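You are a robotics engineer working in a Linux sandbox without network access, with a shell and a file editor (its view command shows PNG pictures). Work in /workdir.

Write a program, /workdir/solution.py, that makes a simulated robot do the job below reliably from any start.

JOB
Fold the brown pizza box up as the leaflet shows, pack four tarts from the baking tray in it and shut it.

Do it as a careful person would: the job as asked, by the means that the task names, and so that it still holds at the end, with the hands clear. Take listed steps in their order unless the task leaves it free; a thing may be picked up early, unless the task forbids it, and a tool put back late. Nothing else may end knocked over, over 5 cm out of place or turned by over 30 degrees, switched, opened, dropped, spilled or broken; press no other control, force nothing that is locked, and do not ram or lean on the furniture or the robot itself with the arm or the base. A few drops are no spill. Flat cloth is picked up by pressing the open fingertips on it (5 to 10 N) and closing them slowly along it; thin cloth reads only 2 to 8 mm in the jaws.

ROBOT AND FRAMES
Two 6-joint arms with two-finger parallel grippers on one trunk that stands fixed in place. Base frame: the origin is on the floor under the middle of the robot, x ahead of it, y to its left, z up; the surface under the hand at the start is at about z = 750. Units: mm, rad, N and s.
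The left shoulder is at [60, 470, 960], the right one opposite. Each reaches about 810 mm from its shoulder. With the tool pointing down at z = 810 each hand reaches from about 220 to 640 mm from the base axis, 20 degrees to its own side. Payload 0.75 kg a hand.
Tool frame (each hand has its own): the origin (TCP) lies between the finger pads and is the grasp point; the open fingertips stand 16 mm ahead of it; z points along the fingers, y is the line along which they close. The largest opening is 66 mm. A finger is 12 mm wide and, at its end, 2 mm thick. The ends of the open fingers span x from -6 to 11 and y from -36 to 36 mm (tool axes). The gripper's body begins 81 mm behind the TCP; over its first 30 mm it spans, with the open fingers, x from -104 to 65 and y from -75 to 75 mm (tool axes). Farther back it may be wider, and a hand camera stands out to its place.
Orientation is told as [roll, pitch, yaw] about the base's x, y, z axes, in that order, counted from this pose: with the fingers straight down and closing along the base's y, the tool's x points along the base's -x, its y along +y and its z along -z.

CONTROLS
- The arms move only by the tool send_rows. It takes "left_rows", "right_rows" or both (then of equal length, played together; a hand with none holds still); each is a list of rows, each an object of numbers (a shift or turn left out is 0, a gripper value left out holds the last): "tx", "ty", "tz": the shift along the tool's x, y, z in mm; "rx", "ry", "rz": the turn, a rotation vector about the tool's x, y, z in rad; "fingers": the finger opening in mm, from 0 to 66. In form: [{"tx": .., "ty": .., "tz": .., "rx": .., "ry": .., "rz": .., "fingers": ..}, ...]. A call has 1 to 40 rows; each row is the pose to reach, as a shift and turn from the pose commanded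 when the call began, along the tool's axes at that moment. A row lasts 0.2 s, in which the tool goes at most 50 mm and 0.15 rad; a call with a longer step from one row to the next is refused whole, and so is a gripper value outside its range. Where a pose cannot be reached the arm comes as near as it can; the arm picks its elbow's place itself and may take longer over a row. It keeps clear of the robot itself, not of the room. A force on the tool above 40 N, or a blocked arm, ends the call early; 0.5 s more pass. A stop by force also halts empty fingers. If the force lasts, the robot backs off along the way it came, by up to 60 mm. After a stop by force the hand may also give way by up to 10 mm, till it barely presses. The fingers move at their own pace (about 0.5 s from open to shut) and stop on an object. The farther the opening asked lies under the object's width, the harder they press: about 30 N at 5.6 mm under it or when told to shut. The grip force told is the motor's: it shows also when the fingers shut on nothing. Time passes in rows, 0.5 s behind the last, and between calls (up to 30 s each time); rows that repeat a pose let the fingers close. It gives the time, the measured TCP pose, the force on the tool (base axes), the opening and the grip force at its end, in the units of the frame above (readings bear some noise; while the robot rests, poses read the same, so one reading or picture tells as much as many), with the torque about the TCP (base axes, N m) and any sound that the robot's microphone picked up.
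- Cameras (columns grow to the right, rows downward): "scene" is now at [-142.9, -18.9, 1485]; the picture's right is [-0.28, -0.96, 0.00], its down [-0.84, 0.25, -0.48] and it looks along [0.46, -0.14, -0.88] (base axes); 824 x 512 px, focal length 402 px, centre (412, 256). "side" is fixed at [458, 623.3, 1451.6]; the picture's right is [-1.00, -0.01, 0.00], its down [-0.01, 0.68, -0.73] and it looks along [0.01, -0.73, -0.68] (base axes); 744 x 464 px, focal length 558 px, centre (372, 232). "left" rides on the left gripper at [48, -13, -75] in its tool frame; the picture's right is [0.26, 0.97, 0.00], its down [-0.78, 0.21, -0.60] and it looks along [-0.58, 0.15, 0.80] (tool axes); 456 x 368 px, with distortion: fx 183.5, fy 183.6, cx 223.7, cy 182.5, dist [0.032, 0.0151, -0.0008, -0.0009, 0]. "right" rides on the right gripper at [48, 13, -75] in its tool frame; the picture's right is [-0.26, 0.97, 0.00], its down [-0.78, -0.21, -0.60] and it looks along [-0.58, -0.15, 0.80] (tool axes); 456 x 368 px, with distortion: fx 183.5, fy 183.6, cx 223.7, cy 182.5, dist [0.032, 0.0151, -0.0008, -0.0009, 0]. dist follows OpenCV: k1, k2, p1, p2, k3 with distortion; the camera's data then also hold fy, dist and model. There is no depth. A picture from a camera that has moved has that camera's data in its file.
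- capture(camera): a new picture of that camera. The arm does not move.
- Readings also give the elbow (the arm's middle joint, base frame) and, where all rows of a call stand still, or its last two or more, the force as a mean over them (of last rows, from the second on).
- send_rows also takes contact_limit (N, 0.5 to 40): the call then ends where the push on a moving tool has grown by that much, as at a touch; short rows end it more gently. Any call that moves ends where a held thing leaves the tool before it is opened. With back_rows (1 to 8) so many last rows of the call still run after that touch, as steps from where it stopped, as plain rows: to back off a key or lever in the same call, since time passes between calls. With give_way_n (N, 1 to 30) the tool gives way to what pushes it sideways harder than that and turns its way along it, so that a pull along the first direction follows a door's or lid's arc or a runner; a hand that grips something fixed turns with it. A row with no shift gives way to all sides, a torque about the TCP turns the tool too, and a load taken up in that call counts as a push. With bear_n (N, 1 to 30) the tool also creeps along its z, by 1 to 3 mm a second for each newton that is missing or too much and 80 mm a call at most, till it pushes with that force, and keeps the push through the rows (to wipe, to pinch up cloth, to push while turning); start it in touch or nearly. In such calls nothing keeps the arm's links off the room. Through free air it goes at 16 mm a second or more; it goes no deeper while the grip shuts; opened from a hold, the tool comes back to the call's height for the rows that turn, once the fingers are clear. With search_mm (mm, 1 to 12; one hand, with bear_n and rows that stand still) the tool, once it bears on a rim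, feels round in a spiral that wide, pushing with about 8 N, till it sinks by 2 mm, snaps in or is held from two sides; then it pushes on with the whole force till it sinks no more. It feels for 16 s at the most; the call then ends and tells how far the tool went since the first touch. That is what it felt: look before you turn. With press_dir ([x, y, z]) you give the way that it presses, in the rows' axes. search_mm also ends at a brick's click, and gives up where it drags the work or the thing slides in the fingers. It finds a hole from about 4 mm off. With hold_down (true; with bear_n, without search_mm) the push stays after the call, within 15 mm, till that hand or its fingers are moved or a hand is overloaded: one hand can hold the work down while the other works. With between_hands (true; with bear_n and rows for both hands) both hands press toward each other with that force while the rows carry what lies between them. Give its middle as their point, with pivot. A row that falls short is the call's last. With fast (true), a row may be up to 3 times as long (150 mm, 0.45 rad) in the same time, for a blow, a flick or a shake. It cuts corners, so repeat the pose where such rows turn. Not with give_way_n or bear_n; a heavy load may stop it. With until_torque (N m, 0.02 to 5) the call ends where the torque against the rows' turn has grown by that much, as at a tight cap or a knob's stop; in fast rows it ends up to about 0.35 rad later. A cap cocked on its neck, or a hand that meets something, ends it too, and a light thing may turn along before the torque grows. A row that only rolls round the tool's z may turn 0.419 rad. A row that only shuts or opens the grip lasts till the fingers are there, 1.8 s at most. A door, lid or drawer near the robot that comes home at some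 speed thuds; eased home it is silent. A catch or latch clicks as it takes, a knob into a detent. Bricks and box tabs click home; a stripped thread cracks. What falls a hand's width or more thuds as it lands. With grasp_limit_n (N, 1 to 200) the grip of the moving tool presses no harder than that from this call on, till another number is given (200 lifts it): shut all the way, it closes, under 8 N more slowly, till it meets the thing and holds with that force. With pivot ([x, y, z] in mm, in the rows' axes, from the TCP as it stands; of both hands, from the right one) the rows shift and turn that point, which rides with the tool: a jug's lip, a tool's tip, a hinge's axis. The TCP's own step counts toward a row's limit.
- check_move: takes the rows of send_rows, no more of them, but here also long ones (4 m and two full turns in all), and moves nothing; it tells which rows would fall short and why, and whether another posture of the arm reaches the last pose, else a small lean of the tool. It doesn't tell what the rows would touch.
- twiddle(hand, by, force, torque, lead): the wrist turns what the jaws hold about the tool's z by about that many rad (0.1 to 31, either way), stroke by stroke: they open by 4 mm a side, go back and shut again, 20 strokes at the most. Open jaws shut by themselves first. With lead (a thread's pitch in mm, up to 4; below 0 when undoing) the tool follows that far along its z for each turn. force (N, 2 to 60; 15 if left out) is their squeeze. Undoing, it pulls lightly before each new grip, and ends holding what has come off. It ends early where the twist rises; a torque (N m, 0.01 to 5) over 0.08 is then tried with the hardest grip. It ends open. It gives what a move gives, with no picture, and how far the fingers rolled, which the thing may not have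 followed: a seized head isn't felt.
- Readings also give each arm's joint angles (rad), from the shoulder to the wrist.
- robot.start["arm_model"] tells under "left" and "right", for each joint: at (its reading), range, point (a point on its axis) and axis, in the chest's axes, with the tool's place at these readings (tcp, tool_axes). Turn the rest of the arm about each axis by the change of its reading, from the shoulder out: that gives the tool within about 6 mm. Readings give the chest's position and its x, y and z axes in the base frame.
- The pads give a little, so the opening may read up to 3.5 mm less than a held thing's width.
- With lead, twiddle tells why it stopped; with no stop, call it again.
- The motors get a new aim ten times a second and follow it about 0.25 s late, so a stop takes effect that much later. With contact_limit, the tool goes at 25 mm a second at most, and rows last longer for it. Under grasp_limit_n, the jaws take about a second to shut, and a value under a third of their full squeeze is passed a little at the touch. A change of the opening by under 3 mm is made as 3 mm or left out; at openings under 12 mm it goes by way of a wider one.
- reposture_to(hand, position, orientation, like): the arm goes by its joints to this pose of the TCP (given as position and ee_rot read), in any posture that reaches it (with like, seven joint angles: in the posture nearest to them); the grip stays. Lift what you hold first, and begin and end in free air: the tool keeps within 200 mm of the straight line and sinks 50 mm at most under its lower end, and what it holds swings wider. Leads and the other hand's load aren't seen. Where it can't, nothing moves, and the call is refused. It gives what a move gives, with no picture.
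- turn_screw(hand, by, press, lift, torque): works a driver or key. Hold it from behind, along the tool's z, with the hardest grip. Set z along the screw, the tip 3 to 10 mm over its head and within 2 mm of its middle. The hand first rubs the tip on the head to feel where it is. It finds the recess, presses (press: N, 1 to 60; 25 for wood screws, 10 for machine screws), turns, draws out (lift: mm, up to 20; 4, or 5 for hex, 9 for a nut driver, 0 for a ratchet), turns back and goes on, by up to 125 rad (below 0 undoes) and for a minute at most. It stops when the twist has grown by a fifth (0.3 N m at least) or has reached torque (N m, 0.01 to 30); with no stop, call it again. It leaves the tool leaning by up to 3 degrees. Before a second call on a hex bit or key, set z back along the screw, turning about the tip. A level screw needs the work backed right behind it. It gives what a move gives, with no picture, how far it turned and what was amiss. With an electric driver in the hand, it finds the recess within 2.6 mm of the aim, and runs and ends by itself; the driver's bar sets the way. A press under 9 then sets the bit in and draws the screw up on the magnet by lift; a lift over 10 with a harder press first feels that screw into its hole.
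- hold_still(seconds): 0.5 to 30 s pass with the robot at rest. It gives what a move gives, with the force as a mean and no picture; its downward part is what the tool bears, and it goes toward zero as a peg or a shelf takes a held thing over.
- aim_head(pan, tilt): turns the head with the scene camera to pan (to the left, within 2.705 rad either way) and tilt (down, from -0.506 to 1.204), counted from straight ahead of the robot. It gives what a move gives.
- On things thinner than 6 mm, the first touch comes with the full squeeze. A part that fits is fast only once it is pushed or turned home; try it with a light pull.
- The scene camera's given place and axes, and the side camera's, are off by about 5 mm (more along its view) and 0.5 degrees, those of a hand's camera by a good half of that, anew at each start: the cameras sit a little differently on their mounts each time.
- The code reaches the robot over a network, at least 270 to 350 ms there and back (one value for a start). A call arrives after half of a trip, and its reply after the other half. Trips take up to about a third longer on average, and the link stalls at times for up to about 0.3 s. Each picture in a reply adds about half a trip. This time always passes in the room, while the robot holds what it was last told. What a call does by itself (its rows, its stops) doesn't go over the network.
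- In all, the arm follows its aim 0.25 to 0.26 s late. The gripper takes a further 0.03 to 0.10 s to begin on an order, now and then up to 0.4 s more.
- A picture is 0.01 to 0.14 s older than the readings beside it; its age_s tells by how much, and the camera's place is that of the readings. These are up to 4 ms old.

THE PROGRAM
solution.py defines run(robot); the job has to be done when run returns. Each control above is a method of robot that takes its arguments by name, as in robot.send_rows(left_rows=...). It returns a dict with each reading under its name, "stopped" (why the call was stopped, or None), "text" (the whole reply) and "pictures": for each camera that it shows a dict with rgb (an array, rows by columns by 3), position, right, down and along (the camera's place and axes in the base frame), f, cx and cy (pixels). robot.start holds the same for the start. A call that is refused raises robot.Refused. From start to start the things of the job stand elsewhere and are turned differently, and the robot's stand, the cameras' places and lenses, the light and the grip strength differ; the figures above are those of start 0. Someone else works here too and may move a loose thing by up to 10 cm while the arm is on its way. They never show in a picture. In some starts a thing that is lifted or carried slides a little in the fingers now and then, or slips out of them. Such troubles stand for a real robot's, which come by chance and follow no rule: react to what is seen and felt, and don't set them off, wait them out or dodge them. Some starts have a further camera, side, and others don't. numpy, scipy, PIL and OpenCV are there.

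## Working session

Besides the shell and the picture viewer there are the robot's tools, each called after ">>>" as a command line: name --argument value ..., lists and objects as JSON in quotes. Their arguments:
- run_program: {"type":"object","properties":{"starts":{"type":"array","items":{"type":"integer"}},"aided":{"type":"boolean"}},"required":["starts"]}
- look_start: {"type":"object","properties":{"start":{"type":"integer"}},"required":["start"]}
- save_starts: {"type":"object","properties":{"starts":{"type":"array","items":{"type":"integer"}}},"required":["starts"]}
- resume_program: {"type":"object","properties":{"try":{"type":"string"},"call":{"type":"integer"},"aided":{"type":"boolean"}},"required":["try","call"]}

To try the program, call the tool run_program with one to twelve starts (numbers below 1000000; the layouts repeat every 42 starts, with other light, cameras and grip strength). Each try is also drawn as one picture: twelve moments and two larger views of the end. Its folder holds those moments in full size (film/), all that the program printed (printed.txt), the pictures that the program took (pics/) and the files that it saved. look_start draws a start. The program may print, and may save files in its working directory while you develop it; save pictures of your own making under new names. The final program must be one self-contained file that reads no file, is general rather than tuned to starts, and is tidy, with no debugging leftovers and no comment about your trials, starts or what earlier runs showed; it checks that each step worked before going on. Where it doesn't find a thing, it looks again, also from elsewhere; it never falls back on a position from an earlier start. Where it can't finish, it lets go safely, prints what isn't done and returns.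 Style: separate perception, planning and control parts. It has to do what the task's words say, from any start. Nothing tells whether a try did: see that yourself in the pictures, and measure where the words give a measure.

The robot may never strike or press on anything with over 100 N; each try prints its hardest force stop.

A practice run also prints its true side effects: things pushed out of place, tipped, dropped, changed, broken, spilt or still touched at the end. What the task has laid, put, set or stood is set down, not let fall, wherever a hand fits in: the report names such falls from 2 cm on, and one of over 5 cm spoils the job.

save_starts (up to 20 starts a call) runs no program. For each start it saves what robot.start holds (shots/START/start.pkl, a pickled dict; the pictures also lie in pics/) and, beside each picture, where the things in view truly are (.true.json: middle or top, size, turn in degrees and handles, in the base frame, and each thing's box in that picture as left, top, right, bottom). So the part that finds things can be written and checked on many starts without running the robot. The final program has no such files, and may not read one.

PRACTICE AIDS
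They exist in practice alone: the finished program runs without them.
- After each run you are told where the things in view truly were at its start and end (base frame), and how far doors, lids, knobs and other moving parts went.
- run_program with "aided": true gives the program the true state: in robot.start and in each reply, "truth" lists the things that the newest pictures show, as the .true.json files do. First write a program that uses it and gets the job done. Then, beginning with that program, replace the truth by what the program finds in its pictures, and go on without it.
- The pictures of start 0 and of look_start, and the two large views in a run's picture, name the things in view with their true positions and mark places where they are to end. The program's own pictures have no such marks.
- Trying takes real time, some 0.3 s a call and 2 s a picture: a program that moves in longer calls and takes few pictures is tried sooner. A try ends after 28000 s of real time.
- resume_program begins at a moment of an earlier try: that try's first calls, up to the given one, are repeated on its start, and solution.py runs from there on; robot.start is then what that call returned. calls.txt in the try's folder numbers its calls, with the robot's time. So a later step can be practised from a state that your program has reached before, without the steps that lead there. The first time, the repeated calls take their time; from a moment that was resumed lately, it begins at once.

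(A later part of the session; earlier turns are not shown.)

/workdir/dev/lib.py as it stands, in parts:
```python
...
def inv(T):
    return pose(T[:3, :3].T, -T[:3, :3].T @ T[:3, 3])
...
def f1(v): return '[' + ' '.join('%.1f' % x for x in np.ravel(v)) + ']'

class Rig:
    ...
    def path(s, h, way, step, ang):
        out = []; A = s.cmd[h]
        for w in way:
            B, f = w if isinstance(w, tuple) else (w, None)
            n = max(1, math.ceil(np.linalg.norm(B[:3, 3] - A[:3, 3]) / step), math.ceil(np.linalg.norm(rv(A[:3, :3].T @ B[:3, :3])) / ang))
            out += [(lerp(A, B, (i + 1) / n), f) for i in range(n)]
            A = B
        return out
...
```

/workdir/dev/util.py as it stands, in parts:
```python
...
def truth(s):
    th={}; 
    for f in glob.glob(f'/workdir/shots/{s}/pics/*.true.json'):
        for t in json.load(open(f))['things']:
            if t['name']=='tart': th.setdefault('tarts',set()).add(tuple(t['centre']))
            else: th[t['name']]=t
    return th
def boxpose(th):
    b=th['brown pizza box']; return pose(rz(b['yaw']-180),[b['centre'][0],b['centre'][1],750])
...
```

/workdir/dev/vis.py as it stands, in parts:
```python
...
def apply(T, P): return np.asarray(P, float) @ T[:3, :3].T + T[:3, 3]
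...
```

```bash
cd /workdir; cat dev/vis.py; cat dev/kin.py; cat dev/mk.sh; cat dev/util.py; cat dev/mont.py
```

```text
# ---- box model
CARD = 2.8
def _mirror(poly): return [(-x, y) for x, y in poly[::-1]]
def _whole(half): return half + _mirror(half)
def _panels():
    P = {'base': (None, None, None, _whole([(86.5, -91.5), (86.5, 91.5)]))}
    P['front'] = ('base', (0, 91.5), (1, 0), _whole([(86.5, 91.5), (86.5, 139.5)]))
    P['top'] = ('front', (0, 139.5), (1, 0), _whole([(82.5, 139.5), (82.5, 146.4)]))
    P['inner'] = ('top', (0, 146.4), (1, 0), _whole([(82.5, 146.4), (82.5, 191.5), (64, 191.5), (62, 194), (31, 194), (29, 191.5)]))
    P['back'] = ('base', (0, -91.5), (-1, 0), _whole([(86.5, -139.5), (86.5, -91.5)]))
    P['lid'] = ('back', (0, -139.5), (-1, 0), _whole([(82, -312), (82, -139.5)]))
    P['flap'] = ('lid', (0, -312), (-1, 0), _whole([(66, -350), (77, -312)]))
    for s, n in ((1, 'far'), (-1, 'near')):
        m = (lambda q: q) if s > 0 else _mirror
        P['side_' + n] = ('base', (86.5 * s, 0), (0, -s), m([(86.5, -88), (134.5, -88), (134.5, 88), (86.5, 88)]))
        P['fear_' + n] = ('side_' + n, (0, 88), (1, 0), m([(89.5, 88), (133, 88), (133, 128), (120, 146.5), (89.5, 146.5)]))
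        P['bear_' + n] = ('side_' + n, (0, -88), (-1, 0), m([(89.5, -142), (120, -142), (133, -124), (133, -88), (89.5, -88)]))
        P['wing_' + n] = ('lid', (82 * s, 0), (0, -s), m([(82, -303), (121, -291), (121, -187), (109, -168), (95, -153), (82, -147)]))
    return P
PANELS = _panels()
NAMES = list(PANELS)
def panel_frames(folds):
    """For each panel, the map from the flat blank's coordinates to the box frame."""
    F = {}
    for n, (parent, p, a, _) in PANELS.items():
        if parent is None:
            F[n] = np.eye(4); continue
        c = np.array([p[0], p[1], CARD / 2]); R = rot([a[0], a[1], 0], folds.get(n, 0.0))
        F[n] = F[parent] @ pose(R, c - R @ c)
    return F
def apply(T, P): return np.asarray(P, float) @ T[:3, :3].T + T[:3, 3]
SLOTS = [[(s * 47 - 18, 82), (s * 47 - 18, 87), (s * 47 + 18, 87), (s * 47 + 18, 82)] for s in (1, -1)]
def _edge_samples(gap=5.0):
    out = []
    for i, n in enumerate(NAMES):
        for poly in [PANELS[n][3]] + (SLOTS if n == 'base' else []):
            poly = np.array(poly, float)
            for a, b in zip(poly, np.roll(poly, -1, 0)):
                L = np.linalg.norm(b - a)
                if L < 4.5: continue
                k = max(1, int(L / gap)); t = (b - a) / L
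                for u in (np.arange(k) + 0.5) / k:
                    out.append((i, *(a + u * (b - a)), *t))
    return np.array(out)
EDGES = _edge_samples()
def inside(poly, q):
    poly = np.asarray(poly, float); a = poly; b = np.roll(poly, -1, 0)
    x, y = q[:, :1], q[:, 1:2]
    with np.errstate(all='ignore'):
        hit = ((a[:, 1] > y) != (b[:, 1] > y)) & (x < a[:, 0] + (y - a[:, 1]) * (b[:, 0] - a[:, 0]) / (b[:, 1] - a[:, 1]))
    return hit.sum(1) % 2 == 1
def ray_hits(F, eye, pts):
    """Per panel and point: where the ray from eye through the point meets the panel (1 at the point, inf if never)."""
    out = np.full((len(NAMES), len(pts)), np.inf)
    for i, n in enumerate(NAMES):
        Fi = inv(F[n]); e = apply(Fi, eye); d = apply(Fi, pts) - e
        with np.errstate(all='ignore'):
            t = (CARD / 2 - e[2]) / d[:, 2]
        q = e + t[:, None] * d
        ok = (t > 0) & inside(PANELS[n][3], q)
        if n == 'base':
            for s in SLOTS: ok &= ~inside(s, q)
        out[i, ok] = t[ok]
    return out

class View:
    def __init__(s, pic):
        s.rgb = pic['rgb']
        U, _, V = np.linalg.svd(np.array([pic['right'], pic['down'], pic['along']], float).T)
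        s.T = pose(U @ V, pic['position'])
        s.f = np.array([pic['f'], pic.get('fy', pic['f'])]); s.c = np.array([pic['cx'], pic['cy']]) - 0.5
        s.dist = np.array(pic.get('dist', np.zeros(5)), float)
        s.img = cv2.GaussianBlur(s.rgb.astype(np.float32), (0, 0), 0.6)
    def project(s, P):
        z = np.maximum(P[..., 2], 1e-3); x = P[..., 0] / z; y = P[..., 1] / z
        k1, k2, p1, p2, k3 = s.dist; r2 = np.minimum(x * x + y * y, 9); k = 1 + r2 * (k1 + r2 * (k2 + r2 * k3))
        return np.stack([x * k + 2 * p1 * x * y + p2 * (r2 + 2 * x * x), y * k + p1 * (r2 + 2 * y * y) + 2 * p2 * x * y], -1) * s.f + s.c
    def rays(s, uv):
        K = np.array([[s.f[0], 0, s.c[0]], [0, s.f[1], s.c[1]], [0, 0, 1]])
        q = cv2.undistortPointsIter(np.asarray(uv, float).reshape(-1, 1, 2), K, s.dist, None, None, (3, 30, 1e-6)).reshape(-1, 2)
        return np.c_[q, np.ones(len(q))]
    def sample(s, uv):
        uv = uv.astype(np.float32)
        return cv2.remap(s.img, uv[..., 0], uv[..., 1], cv2.INTER_LINEAR, borderMode=cv2.BORDER_CONSTANT)
def warmth(c): return (c[..., 0] - c[..., 2]) / (c[..., 0] + c[..., 2] + 30)

def outline(view, C, F, gapless=1.5):
    """Edge samples that stand against something other than card; C maps the box frame to the camera's."""
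    idx = EDGES[:, 0].astype(int); M = np.array([F[n] for n in NAMES])[idx]
    loc = np.c_[EDGES[:, 1:3], np.full(len(idx), CARD / 2)]
    P = np.einsum('nij,nj->ni', M[:, :3, :3], loc) + M[:, :3, 3]
    tan = np.einsum('nij,nj->ni', M[:, :3, :2], EDGES[:, 3:5]); nor = M[:, :3, 2]
    eye = inv(C)[:3, 3]; ray = P - eye; dist = np.linalg.norm(ray, axis=1)
    out = np.cross(tan, ray); out /= np.linalg.norm(out, axis=1)[:, None] + 1e-9
    lean = np.sum(out * np.cross(tan, nor), 1)
    out *= np.sign(lean)[:, None]
    face = np.sign(np.sum(out * nor, 1)) * CARD / 2
    loc[:, 2] += face; Q = P + nor * face[:, None]
    hits = ray_hits(F, eye, P); hits[idx, np.arange(len(idx))] = np.inf
    seen = hits.min(0) > 1 - 2.5 / dist
    px = dist / view.f[0]
    free = np.ones(len(idx), bool)
    for k in (gapless, gapless + 2):
        free &= np.isinf(ray_hits(F, eye, Q + out * (k * px)[:, None]).min(0))
    Pc = apply(C, Q); uv = view.project(Pc)
    d = view.project(apply(C, Q + tan)) - uv
    n = np.c_[d[:, 1], -d[:, 0]]; length = np.linalg.norm(n, axis=1); n /= length[:, None] + 1e-9
    n *= np.sign(np.sum(n * (view.project(apply(C, Q + out)) - uv), 1))[:, None]
    h, w = view.rgb.shape[:2]
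    ok = seen & (Pc[:, 2] > 20) & (uv > 3).all(1) & (uv < [w - 4, h - 4]).all(1) & (length * px > 0.25)
    return idx, loc, uv, n, ok & free, ok & ~free

def find_edges(view, uv, n, reach):
    """Offsets along n at which card gives way to a paler, colder ground, and whether one was found."""
    t = np.arange(-reach - 3, reach + 3.01, 0.5)
    prof = view.sample(uv[:, None] + n[:, None] * t[None, :, None])
    box = cv2.blur(prof, (3, 1))
    a, b = box[:, 1:-11], box[:, 11:-1]; tt = t[6:-6]
    step = warmth(a) - warmth(b)
    good = (b.sum(-1) > 0.62 * a.sum(-1)) & (a.sum(-1) > 40) & (a[..., 2] > 0.35 * a[..., 0])
    score = np.where(good, step, 0) * (1 - 0.4 * (tt / reach) ** 2)
    j = score.argmax(1); r = np.arange(len(j))
    A, B = a[r, j], b[r, j]
    win = prof[r[:, None], j[:, None] + 6 + np.arange(-5, 6)]
    mix = np.einsum('nkc,nc->nk', win - B[:, None], A - B) / (np.sum((A - B) ** 2, 1)[:, None] + 1e-6)
    off = tt[j] - 2.75 + 0.5 * np.clip(mix, 0, 1).sum(1)
    return off, score[r, j] > 0.07

def twist(x): return pose(Rot.from_rotvec(np.radians(x[3:6])).as_matrix(), x[:3])
def fit_box(view, C0, folds, sigma, pivot, loose={}, reaches=(24, 16, 10, 6, 4, 3, 3)):
    """Adjust the camera-from-box map (about pivot, in the camera's axes) and the loose folds to the picture."""
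    keys = list(loose); sig = np.r_[sigma, [loose[k] for k in keys]]
    x = np.zeros(len(sig))
    def state(x):
        f = dict(folds); f.update({k: folds.get(k, 0) + v for k, v in zip(keys, x[6:])})
        return pivot @ twist(x) @ inv(pivot) @ C0, f
    for reach in reaches:
        C, f = state(x)
        idx, loc, uv, n, ok, _ = outline(view, C, panel_frames(f))
        idx, loc, uv, n = idx[ok], loc[ok], uv[ok], n[ok]
        if len(idx) < 8: return C, f, dict(n=0, rms=9, share=0, cov=np.diag(sig ** 2))
        off, found = find_edges(view, uv, n, reach)
        def proj(x):
            C, f = state(x); F = panel_frames(f); M = np.array([C @ F[k] for k in NAMES])[idx]
            return np.sum((view.project(np.einsum('nij,nj->ni', M[:, :3, :3], loc) + M[:, :3, 3]) - uv) * n, 1)
        J = np.array([proj(x + 0.05 * e) / 0.05 for e in np.eye(len(x))]).T
        dx = np.zeros(len(x)); scale = max(0.8, reach / 4)
        for _ in range(6):
            res = off - J @ dx
            w = found / (1 + (res / scale) ** 2) ** 2 / (scale ** 2 * 3)
            H = J.T @ (J * w[:, None]) + np.diag(sig ** -2.0)
            dx = np.linalg.solve(H, J.T @ (w * off) - x / sig ** 2)
        x = x + dx
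    C, f = state(x); fits = found & (np.abs(res) < 1.5)
    return C, f, dict(n=int(fits.sum()), share=fits.sum() / max(1, found.sum()), rms=float(np.sqrt(np.mean(res[fits] ** 2))) if fits.any() else 9, cov=np.linalg.inv(H), pts=(idx, loc, uv, n, off, found, res))
def draw(view, C, folds, k=2, base=None):
    im = cv2.resize(view.rgb, None, fx=k, fy=k, interpolation=cv2.INTER_CUBIC) if base is None else base
    idx, loc, uv, n, sil, inn = outline(view, C, panel_frames(folds))
    for m, c in ((sil, (255, 0, 0)), (inn, (0, 0, 255))):
        for u in uv[m]: cv2.circle(im, tuple(np.int32(np.round(((u + 0.5) * k - 0.5) * 4))), 4, c, -1, cv2.LINE_AA, 2)
    return im
class Chain:
    """One arm's six joints, from the robot's own arm model."""
    USED = [0, 1, 3, 4, 5, 6]
    def __init__(s, model, chest):
        s.q0 = np.array(model['at'])[s.USED]; s.range = np.array(model['range'])[s.USED]
        s.point = np.array(model['point'])[s.USED] + chest
        s.axis = np.array(model['axis'])[s.USED]; s.axis /= np.linalg.norm(s.axis, axis=1)[:, None]
        U, _, V = np.linalg.svd(np.array(model['tool_axes']).T)
        s.tool = pose(U @ V, np.array(model['tcp']) + chest)
    def fk(s, q, jac=False):
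        T = np.eye(4); ax = []; pt = []
        for a, p, R in zip(s.axis, s.point, Rot.from_rotvec(s.axis * (q - s.q0)[:, None]).as_matrix()):
            ax.append(T[:3, :3] @ a); pt.append(T[:3, :3] @ p + T[:3, 3])
            T = T @ pose(R, p - R @ p)
        T = T @ s.tool
        if not jac: return T
        ax = np.array(ax)
        return T, np.vstack([np.cross(ax, T[:3, 3] - np.array(pt)).T, ax.T])
    def ik(s, T, q):
        q = np.array(q, float)
        for _ in range(40):
            A, J = s.fk(q, True); e = np.r_[T[:3, 3] - A[:3, 3], 200 * rv(T[:3, :3] @ A[:3, :3].T)]
            if np.abs(e).max() < 0.02: break
            J[3:] *= 200
            d = np.linalg.solve(J.T @ J + 4 * np.eye(6), J.T @ e)
            q += d / max(1, np.abs(d).max() / 0.4)
        return q
#!/bin/bash
# mk.sh exp.py [rundir call]
cd /workdir; cat dev/lib.py dev/vis.py dev/kin.py dev/armmodel.py > solution.py
if [ -n "$2" ]; then python3 -c "
import pickle,glob
print('CMD =',pickle.load(open(glob.glob('runs/$2*/cmd.pkl')[0],'rb'))[$3]); print('N0 = $3')" >> solution.py; else echo -e "CMD = None\nN0 = 0" >> solution.py; fi
cat $1 >> solution.py; python3 -m py_compile solution.py && date
import json, pickle, glob, sys, math
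import numpy as np, cv2
from PIL import Image
sys.path.insert(0,'/workdir/dev')
from lib import *
def loadpic(path):
    d=json.load(open(path[:-4]+'.json'))
    for k in ('position','right','down','along','dist'):
        if k in d: d[k]=np.array(d[k],float)
    d['rgb']=np.array(Image.open(path).convert('RGB'))
    return d
def project(p,X):
    X=np.asarray(X,float)-p['position']
    z=X@p['along']; x=X@p['right']/z; y=X@p['down']/z
    if 'dist' in p:
        k1,k2,p1,p2,k3=p['dist']; r2=x*x+y*y; k=1+r2*(k1+r2*(k2+r2*k3))
        x,y=x*k+2*p1*x*y+p2*(r2+2*x*x), y*k+p1*(r2+2*y*y)+2*p2*x*y
    return np.stack([p['cx']+p['f']*x,p['cy']+p.get('fy',p['f'])*y],-1)
def truth(s):
    th={}; 
    for f in glob.glob(f'/workdir/shots/{s}/pics/*.true.json'):
        for t in json.load(open(f))['things']:
            if t['name']=='tart': th.setdefault('tarts',set()).add(tuple(t['centre']))
            else: th[t['name']]=t
    return th
def boxpose(th):
    b=th['brown pizza box']; return pose(rz(b['yaw']-180),[b['centre'][0],b['centre'][1],750])
def ortho(p,B,res=2.5,xr=(-160,160),yr=(-380,230),z=3):
    xs=np.arange(xr[1],xr[0],-1/res); ys=np.arange(yr[1],yr[0],-1/res)
    Y,X=np.meshgrid(ys,xs)
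    P=np.stack([X,Y,np.full_like(X,z)],-1)@B[:3,:3].T+B[:3,3]
    uv=project(p,P).astype(np.float32)
    return cv2.remap(p['rgb'],uv[...,0],uv[...,1],cv2.INTER_CUBIC)
exec(open('/workdir/dev/vis.py').read())
exec(open('/workdir/dev/kin.py').read())
import sys
from PIL import Image, ImageDraw
# mont.py out cols scale file[:x0,y0,x1,y1][:r] ...
out,cols,sc=sys.argv[1],int(sys.argv[2]),float(sys.argv[3])
ims=[]
for a in sys.argv[4:]:
    p=a.split(':'); im=Image.open(p[0]).convert('RGB')
    for q in p[1:]:
        if q=='r': im=im.rotate(180)
        elif q=='g': im=im.point(lambda v:int(255*(v/255)**0.6))
        else: im=im.crop(tuple(map(int,q.split(','))))
    im=im.resize((int(im.width*sc),int(im.height*sc)),Image.LANCZOS)
    ImageDraw.Draw(im).text((3,3),p[0].split('/')[-1][:-4],fill=(255,255,0))
    ims.append(im)
w=max(i.width for i in ims); h=max(i.height for i in ims)
M=Image.new('RGB',(w*cols,h*((len(ims)+cols-1)//cols)))
for i,im in enumerate(ims): M.paste(im,(w*(i%cols),h*(i//cols)))
M.save(out)
```

```bash
cd /workdir; cat dev/e8.py dev/e9.py; cat runs/010_start2/printed.txt | head -60; ls start0/pics runs/010_start2 runs/010_start2/pics runs/010_start2/film; cat shots/2/pics/000_scene.true.json | head -c 6000
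```

```text
def exp(g):
    B = pose(rz(-16), [384, -149, 750])
    R = Hand(g, 'right', [1, 2.8, 0, 1.6, 0.4, -4.6])
    pin = lambda roll, w, x=-76.5, z=3: B @ at(toolR(90, 180, roll), [x, 0, z + max(roll, 0) / 7], (0, -w / 2, 16))
    o = dict(push=[0, 0, -9], tip=(0, -30, 16), ang=0.08)
    def say(t): R.tell(t, B, (0, -g.last['right_width'] / 2, 16)); print('   ', angles(g.cap('right')))
    R.go(pin(1, 66, z=10), pin(1, 66), step=15); R.go(pin(1, 66), **o)
    R.go(*[(pin(1, 58), 51)] * 4, (pin(20, 52), 47), (pin(45, 48), 42), **o); say('lift4')
    R.go((pin(45, 55), 66), (pin(45, 66), 66), (pin(45, 66), 66), pin(1, 66), **o); say('rel4')
    R.go(*[(pin(1, 52), 46)] * 4, (pin(20, 44), 38), (pin(35, 36), 30), **o); say('lift5')
    R.go((pin(30, 30), 24), (pin(25, 22), 16), (pin(20, 14), 8), (pin(20, 8), 3), (pin(20, 8), 3), **o); say('close5')
    R.go((pin(20, 20), 40), (pin(20, 40), 66), (pin(20, 66), 66), pin(1, 66), **o); say('rel5')
def exp(g):
    B = pose(rz(-17), [395, -151, 750])
    R = Hand(g, 'right', [1, 2.8, 0, 1.6, 0.4, -4.6])
    def grip(roll, r=10, side=0):   # tool turned about the crease, tips r up the wall, shifted by side toward the inside
        return B @ at(toolR(90, 180, roll), [-86.5, 0, 1.4], (0, side, 16 + r))
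    def say(t): R.tell(t, B); print('   ', angles(g.cap('right')))
    R.go((grip(20, 12), 0), (grip(20, 12), 0), (grip(50, 12), 0), ang=0.08); say('over')
    R.go((grip(50, 12, -6), 15), (grip(0, 12, -25), 66), (grip(0, 12, -25), 66)); say('rel')
    B = truebox(g.cap('right'))
    R.go((grip(0, 12, -12), 30), (grip(0, 12), 0), (grip(0, 12), 0), (grip(50, 12), 0), ang=0.08); say('over')
    g.take(g.r.hold_still(seconds=12))
    R.go((grip(50, 12, -6), 15), (grip(0, 12, -25), 66), (grip(0, 12, -25), 66)); say('rel after hold')
    B = truebox(g.cap('right'))
    R.go((grip(0, 12, -12), 30), (grip(0, 12), 0), (grip(0, 12), 0), (grip(50, 12), 0), ang=0.08); say('over')
    def out(th, roll, w, r=36):
        a = math.radians(th)
        return (B @ at(toolR(90, 180, roll), [-86.5 - r * math.cos(a) - 1.4 * math.sin(a), 0, 1.4 + r * math.sin(a) - 1.4 * math.cos(a)], (0, w / 2, 16)), w)
    R.go(out(140, 50, 9, 12), out(140, 50, 9, 12), out(140, 50, 9), out(142, 40, 18), out(145, 20, 30), out(150, 0, 40), step=8, ang=0.08); say('one finger')
    R.go(out(165, -8, 40), out(175, -8, 40), step=5); say('flat')
    R.go(out(150, 0, 40), out(120, 0, 66, 44), out(90, 0, 66, 70), step=10); say('rel')
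    g.take(g.r.hold_still(seconds=15)); say('later')
59 over tip [-73.0 4.3 15.3] err [4.3 4.3 6.2] z [-49.4 0.9] F [-2.6 -3.5 1.3] w 3.9 g 5.4
    box [402.0, -152.0, 752.0] y163 t0 rs=132
61 rel tip [-110.6 4.1 18.7] err [0.9 4.1 5.3] z [0.4 1.0] F [0.8 4.3 -1.7] w 65.9 g 0.2
    box [409.0, -152.0, 751.0] y162 t0 rs=68
64 over tip [-68.4 7.5 22.4] err [8.9 7.5 13.3] z [-49.1 2.1] F [0.4 -1.3 8.8] w 2.0 g 32.0
    box [410.0, -153.0, 751.0] y162 t0 rbe=-3 rfe=-3 rs=138
67 rel after hold tip [-110.4 3.5 18.9] err [1.1 3.5 5.5] z [0.5 0.9] F [2.3 4.2 -1.3] w 65.9 g 0.1
    box [413.0, -154.0, 751.0] y162 t0 rs=82
70 over tip [-70.2 6.9 21.6] err [7.1 6.9 12.5] z [-49.3 2.0] F [-0.0 -1.6 6.0] w 2.0 g 32.0
    box [413.0, -156.0, 751.0] y162 t0 rbe=-3 rfe=-3 rs=138
72 one finger tip [-37.9 4.5 26.5] err [-1.8 4.5 5.9] z [0.3 1.0] F [2.1 3.5 -1.5] w 39.8 g 0.2
    box [442.0, -168.0, 752.0] y161 t0 rs=94
74 flat tip [-31.6 5.6 15.9] err [-0.7 5.6 7.2] z [8.3 1.1] F [-1.1 -0.8 2.6] w 39.8 g 0.2
    box [450.0, -171.0, 751.0] y162 t0 rs=87
76 rel tip [-54.9 2.5 77.1] err [-0.0 2.5 5.7] z [0.5 0.8] F [1.8 4.2 -2.8] w 65.5 g 0.1
    box [450.0, -171.0, 752.0] y162 t0 rs=83
78 later tip [-55.7 1.2 78.9] err [-0.8 1.2 7.5] z [0.5 0.8] F [1.0 2.0 -0.6] w 65.5 g 0.1
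    box [450.0, -171.0, 752.0] y162 t0 rs=83
runs/010_start2:
calls.txt
cmd.pkl
film
film.png
pics
printed.txt
reads.pkl
solution.py

runs/010_start2/film:
00_89s.png
01_98s.png
02_106s.png
03_106s.png
04_112s.png
05_120s.png
06_134s.png
07_141s.png
08_149s.png
09_149s.png
10_168s.png
11_169s.png

runs/010_start2/pics:
080_right.json
080_right.png
082_right.json
082_right.png
083_right.json
083_right.png
086_right.json
086_right.png
090_right.json
090_right.png
091_right.json
091_right.png
094_right.json
094_right.png
096_right.json
096_right.png
098_right.json
098_right.png
101_right.json
101_right.png
104_right.json
104_right.png

start0/pics:
000_left.json
000_left.png
000_right.json
000_right.png
000_scene.json
000_scene.png
000_side.json
000_side.png
{"time_s": 0.0, "things": [{"name": "brown pizza box", "centre": [375.0, -146.0, 751.0], "size": [173.0, 183.0, 3.0], "yaw": 164.0, "tilt": 0, "foot_top_z": [750.0, 753.0], "box": [470, 226, 561, 306]}, {"name": "tart", "centre": [459.0, 284.0, 764.0], "size": [51.0, 51.0, 20.0], "yaw": 160.0, "tilt": 0, "foot_top_z": [754.0, 774.0], "box": [352, 200, 371, 217]}, {"name": "brown pizza box inside", "top": [374.0, -148.0, 753.0], "size": [146.0, 146.0], "yaw": 164.0}, {"name": "tart", "centre": [390.0, 187.0, 764.0], "size": [51.0, 51.0, 20.0], "yaw": 10.0, "tilt": 0, "foot_top_z": [754.0, 774.0], "box": [379, 225, 400, 243]}, {"name": "tart", "centre": [376.0, 270.0, 764.0], "size": [51.0, 51.0, 20.0], "yaw": 110.0, "tilt": 0, "foot_top_z": [754.0, 774.0], "box": [348, 224, 368, 242]}, {"name": "tart", "centre": [473.0, 201.0, 764.0], "size": [51.0, 51.0, 20.0], "yaw": 60.0, "tilt": 0, "foot_top_z": [754.0, 774.0], "box": [382, 201, 401, 218]}, {"name": "brown pizza box right side", "centre": [268.0, -115.0, 751.0], "moves":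 "turns", "axis": [0.28, 0.96, 0.0], "pivot": [292.0, -122.0, 751.0], "now": 0.0, "shut_open": [90.0, 0.0], "box": [463, 275, 541, 322]}, {"name": "brown pizza box front wall", "centre": [407.0, -35.0, 751.0], "moves": "turns", "axis": [0.96, -0.28, 0.0], "pivot": [400.0, -58.0, 751.0], "now": -0.0, "shut_open": [90.0, 0.0], "box": [452, 219, 494, 275]}, {"name": "brown pizza box right front ear", "centre": [301.0, -2.0, 751.0], "handles": [[312.0, 18.0, 751.0]], "moves": "turns", "axis": [0.96, -0.28, 0.0], "pivot": [292.0, -30.0, 751.0], "now": -0.0, "shut_open": [90.0, 0.0], "box": [443, 266, 470, 289]}, {"name": "brown pizza box wall top", "centre": [415.0, -9.0, 751.0], "moves": "turns", "axis": [0.96, -0.28, 0.0], "pivot": [414.0, -12.0, 751.0], "now": -0.0, "shut_open": [90.0, 0.0], "box": [450, 219, 477, 266]}, {"name": "brown pizza box inner wall", "centre": [422.0, 17.0, 751.0], "handles": [[427.0, 32.0, 751.0]], "moves": "turns", "axis": [0.96, -0.28, 0.0], "pivot": [416.0, -5.0, 751.0], "now": 0.0, "shut_open": [90.0, 0.0], "box": [434, 214, 475, 265]}, {"name": "brown pizza box back wall", "centre": [342.0, -257.0, 751.0], "moves": "turns", "axis": [-0.96, 0.28, 0.0], "pivot": [349.0, -234.0, 751.0], "now": -0.0, "shut_open": [90.0, 0.0], "box": [542, 252, 579, 315]}, {"name": "brown pizza box left side", "centre": [481.0, -177.0, 751.0], "moves": "turns", "axis": [-0.28, -0.96, 0.0], "pivot": [458.0, -170.0, 751.0], "now": 0.0, "shut_open": [90.0, 0.0], "box": [495, 214, 564, 251]}, {"name": "brown pizza box right back ear", "centre": [236.0, -226.0, 751.0], "handles": [[235.0, -246.0, 751.0]], "moves": "turns", "axis": [-0.96, 0.28, 0.0], "pivot": [243.0, -199.0, 751.0], "now": 0.0, "shut_open": [90.0, 0.0], "box": [535, 306, 564, 328]}, {"name": "brown pizza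 box left front ear", "centre": [514.0, -64.0, 751.0], "handles": [[511.0, -40.0, 751.0]], "moves": "turns", "axis": [0.96, -0.28, 0.0], "pivot": [506.0, -93.0, 751.0], "now": -0.0, "shut_open": [90.0, 0.0], "box": [475, 209, 501, 225]}, {"name": "baking tray", "centre": [424.0, 236.0, 754.0], "size": [170.0, 170.0, 9.0], "yaw": 10.0, "tilt": 0, "foot_top_z": [750.0, 759.0], "box": [340, 199, 408, 251]}]}
```

View /workdir/start0/pics/000_scene.png

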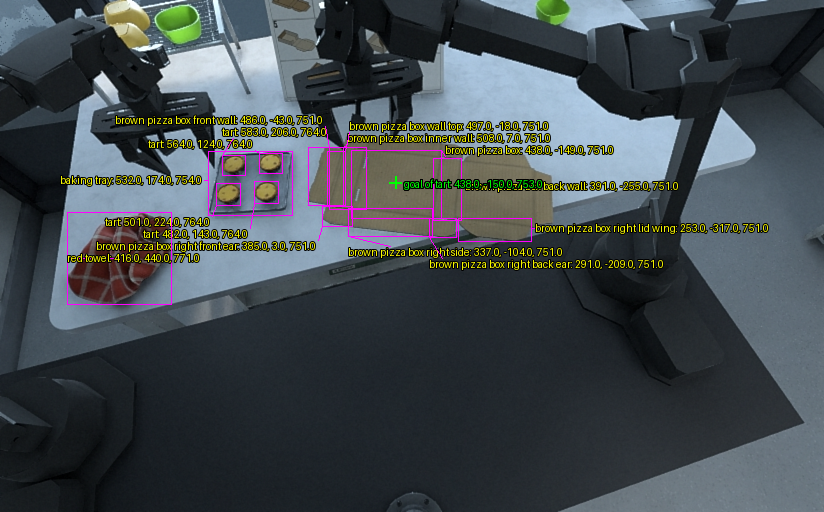

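View /workdir/start0/pics/000_side.png

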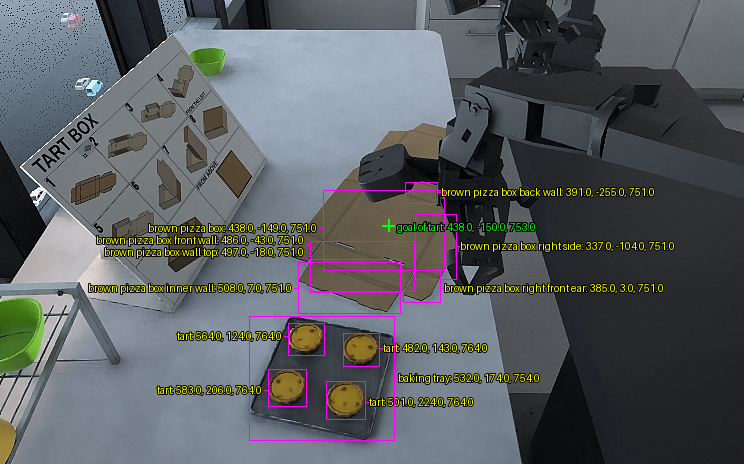

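```bash
cd /workdir; cat > dev/t4.py <<'E'
import pickle,sys,glob
import numpy as np
sys.path.insert(0,'dev')
from lib import *
for run in ('007','008','009'):
    d=glob.glob(f'runs/{run}*')[0]
    R=pickle.load(open(d+'/reads.pkl','rb')); C=pickle.load(open(d+'/cmd.pkl','rb'))
    for n,r in R.items():
        if 'right_position' not in r: continue
        c=np.array(C[n]['right']) if n in C else None
        print(run,n,r['time'],'meas-cmd',f1(np.array(r['right_position'])-c[:3,3]) if c is not None else '', 'F',f1(r['right_force']),r['right_width'],r['right_grasp_force'],r['stopped'])
        if r['stopped']: last=r
print(last['text'][:1500]); print(last.keys())
E
python3 dev/t4.py; head -c 1500 runs/009_start2/calls.txt
```

```text
007 37 71.9 meas-cmd [-2.0 -0.5 -0.9] F [-2.0 -1.0 5.4] 50.3 0.0 None
007 39 74.9 meas-cmd [-0.8 -3.1 -7.5] F [1.0 1.3 2.8] 65.9 0.0 None
007 41 78.9 meas-cmd [-4.2 -1.0 -2.4] F [-2.3 -1.2 3.4] 41.0 0.0 None
007 43 82.5 meas-cmd [-3.8 -1.1 -6.7] F [0.0 1.8 4.1] 65.5 0.1 None
007 45 87.0 meas-cmd [-8.0 3.2 1.1] F [-3.5 -0.2 9.4] 29.2 0.1 None
007 47 88.7 meas-cmd [2.2 -1.5 -6.5] F [4.5 3.3 4.4] 65.9 0.2 None
007 49 100.1 meas-cmd [1.1 -2.6 -6.3] F [1.8 1.3 1.8] 65.9 0.0 None
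007 51 102.4 meas-cmd [-9.7 5.1 4.9] F [-4.6 -1.4 16.0] 33.5 0.1 None
007 53 108.7 meas-cmd [-4.1 2.2 1.2] F [-2.7 -0.6 9.9] 14.0 0.0 None
007 55 110.5 meas-cmd [3.8 -3.5 -6.5] F [4.9 2.6 3.9] 49.9 0.1 None
007 57 112.5 meas-cmd [-2.0 -2.8 -11.5] F [2.4 4.0 -1.2] 49.9 0.0 None
008 37 71.2 meas-cmd [-2.5 3.2 3.5] F [-3.9 -1.9 13.4] 57.7 9.4 None
008 39 73.6 meas-cmd [0.3 1.1 -2.8] F [2.1 3.3 5.4] 65.9 0.0 None
008 41 77.3 meas-cmd [-7.8 6.9 4.5] F [-3.4 1.7 11.7] 50.7 4.4 None
008 43 80.7 meas-cmd [-3.2 1.7 -2.3] F [-1.0 1.2 9.0] 65.1 0.1 None
008 45 85.0 meas-cmd [-11.7 7.6 4.8] F [-5.0 -0.7 14.0] 44.5 3.0 None
008 47 88.4 meas-cmd [-3.5 2.2 -2.6] F [-1.2 1.7 8.1] 65.5 0.2 None
008 49 90.2 meas-cmd [-4.6 -6.7 -16.5] F [-0.1 -0.8 -1.4] 65.9 0.1 None
009 50 92.0 meas-cmd [-1.0 -1.9 0.4] F [-2.8 -3.4 8.8] 65.9 0.0 None
009 51 93.1 meas-cmd [2.2 1.8 5.2] F [-1.7 -3.3 19.7] 65.5 0.1 None
009 52 97.8 meas-cmd [0.0 0.0 0.0] F [-0.5 0.5 1.7] 42.5 2.0 stopped in row 15 (right hand): the held thing left the tool; the commanded pose is now the measured one
009 54 101.9 meas-cmd [1.2 -1.5 -4.5] F [2.3 2.3 -1.5] 65.5 0.0 None
009 56 106.0 meas-cmd [-3.0 3.4 7.6] F [-5.4 -3.6 9.2] 32.8 7.9 None
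009 58 109.4 meas-cmd [0.0 0.0 0.0] F [-1.3 -1.4 2.2] 3.9 4.5 stopped in row 8 (right hand): the held thing left the tool; the commanded pose is now the measured one
009 60 112.3 meas-cmd [1.4 -1.3 -4.8] F [2.6 3.3 -1.4] 65.9 0.4 None
time: 109.4
left_position: [344.2, 300.5, 1000.9]
left_ee_rot: [0.002, 0.042, 0.002]
left_force: [-0.6, 0.6, 0.9]
left_ft_torque: [0.0, -0.02, -0.03]
left_width: 65.9
left_grasp_force: 0.0
left_joint angles: [0.525, -0.049, 0.0, 1.827, 0.021, 1.4, 0.522]
left_elbow: [98.8, 448.0, 1263.1]
right_position: [319.4, -126.4, 777.7]
right_ee_rot: [0.367, 0.005, 1.215]
right_force: [-1.3, -1.4, 2.2]
right_ft_torque: [0.06, -0.11, -0.01]
right_width: 3.9
right_grasp_force: 4.5
right_joint angles: [0.775, 0.658, 0.0, 1.627, 0.379, 1.056, -0.661]
right_elbow: [225.1, -309.1, 1161.1]
right joints allow a turn about the tool's z of: [3.665, -2.269]
chest position: [-0.2, 0.1, 960.2]
chest axes: [[1.0, 0.0, 0.0001], [0.0, 1.0, 0.0], [-0.0001, 0.0, 1.0]]
head pan, tilt: [0.208, 0.983]
stopped in row 8 (right hand): the held thing left the tool; the commanded pose is now the measured one
dict_keys(['stopped', 'text', 'time', 'left_position', 'left_ee_rot', 'left_force', 'left_ft_torque', 'left_width', 'left_grasp_force', 'left_joint angles', 'left_elbow', 'right_position', 'right_ee_rot', 'right_force', 'right_ft_torque', 'right_width', 'right_grasp_force', 'right_joint angles', 'right_elbow', "right joints allow a turn about the tool's z of", 'chest position', 'chest axes', 'head pan, tilt', 'stopped in row 8 (right hand)', 'truth', 'pictures'])
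1 1.4 s reposture_to
2 3.0 s reposture_to
3 4.4 s send_rows
4 4.8 s capture
5 6.9 s send_rows
6 7.2 s capture
7 10.1 s send_rows
8 10.5 s capture
9 12.8 s send_rows
10 13.1 s capture
11 16.4 s send_rows
12 16.8 s capture
13 19.1 s send_rows
14 19.4 s capture
15 22.8 s send_rows
16 23.2 s capture
17 26.5 s send_rows
18 26.9 s capture
19 30.9 s send_rows
20 31.2 s capture
21 34.5 s send_rows
22 34.8 s capture
23 38.2 s send_rows
24 38.5 s capture
25 41.4 s send_rows
26 45.5 s send_rows
27 45.8 s capture
28 49.7 s send_rows
29 50.1 s capture
30 55.6 s send_rows
31 55.9 s capture
32 62.1 s send_rows
33 65.4 s send_rows
34 65.7 s capture
35 67.1 s send_rows
36 68.5 s send_rows
37 71.2 s send_rows
38 71.5 s capture
39 73.6 s send_rows
40 73.9 s capture
41 77.3 s send_rows
42 77.7 s capture
43 80.7 s send_rows
44 81.1 s capture
45 85.0 s send_rows
46 85.3 s capture
47 88.4 s send_rows
48 88.7 s capture
49 90.2 s send_rows
50 92.0 s send_rows
51 93.1 s send_rows
52 97.8 s send_rows
53 98.2 s capture
54 101.9 s send_rows
55 102.3 s capture
56 106.0 s send_rows
57 106.3 s capture
58 109.4 s send_rows
59 109.7 s capture
60 112.3 s send_rows
61 112.7 s capture
```

```bash
cd /workdir; cat > dev/t5.py <<'E'
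exec(open('/workdir/dev/util.py').read())
for s in range(20):
    th=truth(s); b=th['brown pizza box']; t=th.get('baking tray')
    B=boxpose(th); 
    rel=apply(inv(B),t['centre']) if t else None
    print(s,'box',b['centre'][:2],'psi',b['yaw']-180,'tray',t and t['centre'][:2],t and t['yaw'],'rel',f1(rel[:2]) if t else '', 'dR %.0f dL %.0f'%(np.hypot(B[0,3]-60,B[1,3]+470),np.hypot(B[0,3]-60,B[1,3]-470)), 'tray dR %.0f dL %.0f'%(np.hypot(t['centre'][0]-60,t['centre'][1]+470),np.hypot(t['centre'][0]-60,t['centre'][1]-470)) if t else '',[ (k,v['centre'][:2]) for k,v in th.items() if k!='tarts' and 'box' not in k and k!='baking tray' and 'centre' in v])
E
python3 dev/t5.py; python3 -c "
import pickle
s=pickle.load(open('/workdir/shots/2/start.pkl','rb')); print(s['arm_model']['right']); print(s.keys())"
```

```text
0 box [438.0, -149.0] psi -24.0 tray [532.0, 174.0] -13.0 rel [-45.5 333.3] dR 496 dL 725 tray dR 798 dL 557 [('red towel', [416.0, 440.0])]
1 box [333.0, -138.0] psi -7.0 tray [447.0, 225.0] -6.0 rel [68.9 374.2] dR 430 dL 666 tray dR 795 dL 458 []
2 box [375.0, -146.0] psi -16.0 tray [424.0, 236.0] 10.0 rel [-58.2 380.7] dR 452 dL 692 tray dR 794 dL 433 []
3 box [511.0, -267.0] psi -14.0 tray [565.0, 100.0] -125.0 rel [-36.4 369.2] dR 495 dL 864 tray dR 762 dL 626 [('red towel', [416.0, 440.0])]
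4 box [426.0, -236.0] psi -22.0 tray [411.0, 84.0] 136.0 rel [-133.8 291.1] dR 434 dL 795 tray dR 656 dL 522 []
5 box [415.0, -205.0] psi -23.0 tray [473.0, 84.0] 84.0 rel [-59.5 288.7] dR 443 dL 763 tray dR 691 dL 565 []
6 box [366.0, -313.0] psi -12.0 tray [352.0, 10.0] 92.0 rel [-80.8 313.0] dR 344 dL 841 tray dR 562 dL 545 []
7 box [450.0, -150.0] psi -37.0 tray [410.0, 133.0] -178.0 rel [-202.3 201.9] dR 504 dL 732 tray dR 697 dL 486 []
8 box [371.0, -208.0] psi -10.0 tray [442.0, 228.0] 158.0 rel [-5.8 441.7] dR 407 dL 746 tray dR 796 dL 452 []
9 box [323.0, -152.0] psi -351.0 tray [436.0, 146.0] 16.0 rel [158.2 276.7] dR 413 dL 675 tray dR 722 dL 496 []
10 box [418.0, -247.0] psi -342.0 tray [536.0, 68.0] 99.0 rel [209.6 263.1] dR 422 dL 801 tray dR 718 dL 623 []
11 box [421.0, -241.0] psi -32.0 tray [543.0, 151.0] -86.0 rel [-104.3 397.1] dR 428 dL 797 tray dR 787 dL 579 []
12 box [434.0, -283.0] psi -5.0 tray [353.0, 53.0] -112.0 rel [-110.0 327.7] dR 418 dL 841 tray dR 599 dL 510 []
13 box [357.0, -168.0] psi -20.0 tray [431.0, 132.0] -109.0 rel [-33.1 307.2] dR 424 dL 704 tray dR 707 dL 502 []
14 box [409.0, -345.0] psi -332.0 tray [379.0, 46.0] 38.0 rel [157.1 359.3] dR 371 dL 887 tray dR 607 dL 531 [('red towel', [366.0, 340.0])]
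15 box [439.0, -242.0] psi -19.0 tray [479.0, 66.0] -43.0 rel [-62.5 304.2] dR 442 dL 807 tray dR 680 dL 582 []
16 box [392.0, -313.0] psi -351.0 tray [420.0, 53.0] 87.0 rel [84.9 357.1] dR 367 dL 850 tray dR 635 dL 551 []
17 box [392.0, -259.0] psi -351.0 tray [431.0, 62.0] 180.0 rel [88.7 310.9] dR 393 dL 801 tray dR 649 dL 551 []
18 box [503.0, -144.0] psi -351.0 tray None None rel  dR 550 dL 757  [('red towel', [466.0, 490.0])]
19 box [364.0, -155.0] psi -15.0 tray [491.0, 215.0] -70.0 rel [26.9 390.3] dR 438 dL 695 tray dR 809 dL 501 [('red towel', [366.0, 490.0])]
{'at': [0.93218, 0.39689, 0.0, 1.26589, -0.00052, 1.49365, 0.92747], 'range': [[-3.05433, 3.05433], [-1.81514, 1.22173], [0.0, 0.0], [0.03491, 3.10669], [-3.05433, 3.05433], [-1.8326, 2.19911], [-3.05433, 3.05433]], 'point': [[60.0, -470.0, -48.1], [60.0, -470.0, 0.0], [60.0, -470.0, 0.0], [161.9, -332.8, 253.7], [280.6, -172.9, 235.3], [339.9, -92.9, 226.1], [339.0, -94.2, 121.4]], 'axis': [[0.0, 0.0, 1.0], [-0.8029, 0.596, 0.0], [0.0, 0.0, 0.0], [-0.8029, 0.596, 0.0], [0.5935, 0.7996, -0.0918], [-0.803, 0.596, -0.0005], [-0.0084, -0.0121, -0.9999]], 'slides': [False, False, False, False, False, False, False], 'tcp': [338.3, -95.3, 26.4], 'tool_axes': [[-1.0, -0.004, 0.0076], [-0.0041, 0.9999, -0.0121], [-0.0076, -0.0121, -0.9999]]}
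dict_keys(['stopped', 'text', 'time', 'left_position', 'left_ee_rot', 'left_force', 'left_ft_torque', 'left_width', 'left_grasp_force', 'left_joint angles', 'left_elbow', 'right_position', 'right_ee_rot', 'right_force', 'right_ft_torque', 'right_width', 'right_grasp_force', 'right_joint angles', 'right_elbow', 'chest position', 'chest axes', 'head pan, tilt', 'pictures', 'arm_model'])
```

```bash
cd /workdir; ls runs/009_start2/pics/*.png | tr '\n' ' '; P=runs/010_start2/pics; python3 dev/mont.py v/m.png 3 1.3 $P/080_right.png $P/082_right.png $P/090_right.png $P/101_right.png runs/009_start2/pics/$(ls runs/009_start2/pics | grep png | head -1) shots/2/pics/000_right.png
```

```text
runs/009_start2/pics/070_right.png runs/009_start2/pics/072_right.png runs/009_start2/pics/075_right.png runs/009_start2/pics/077_right.png runs/009_start2/pics/080_right.png 
```

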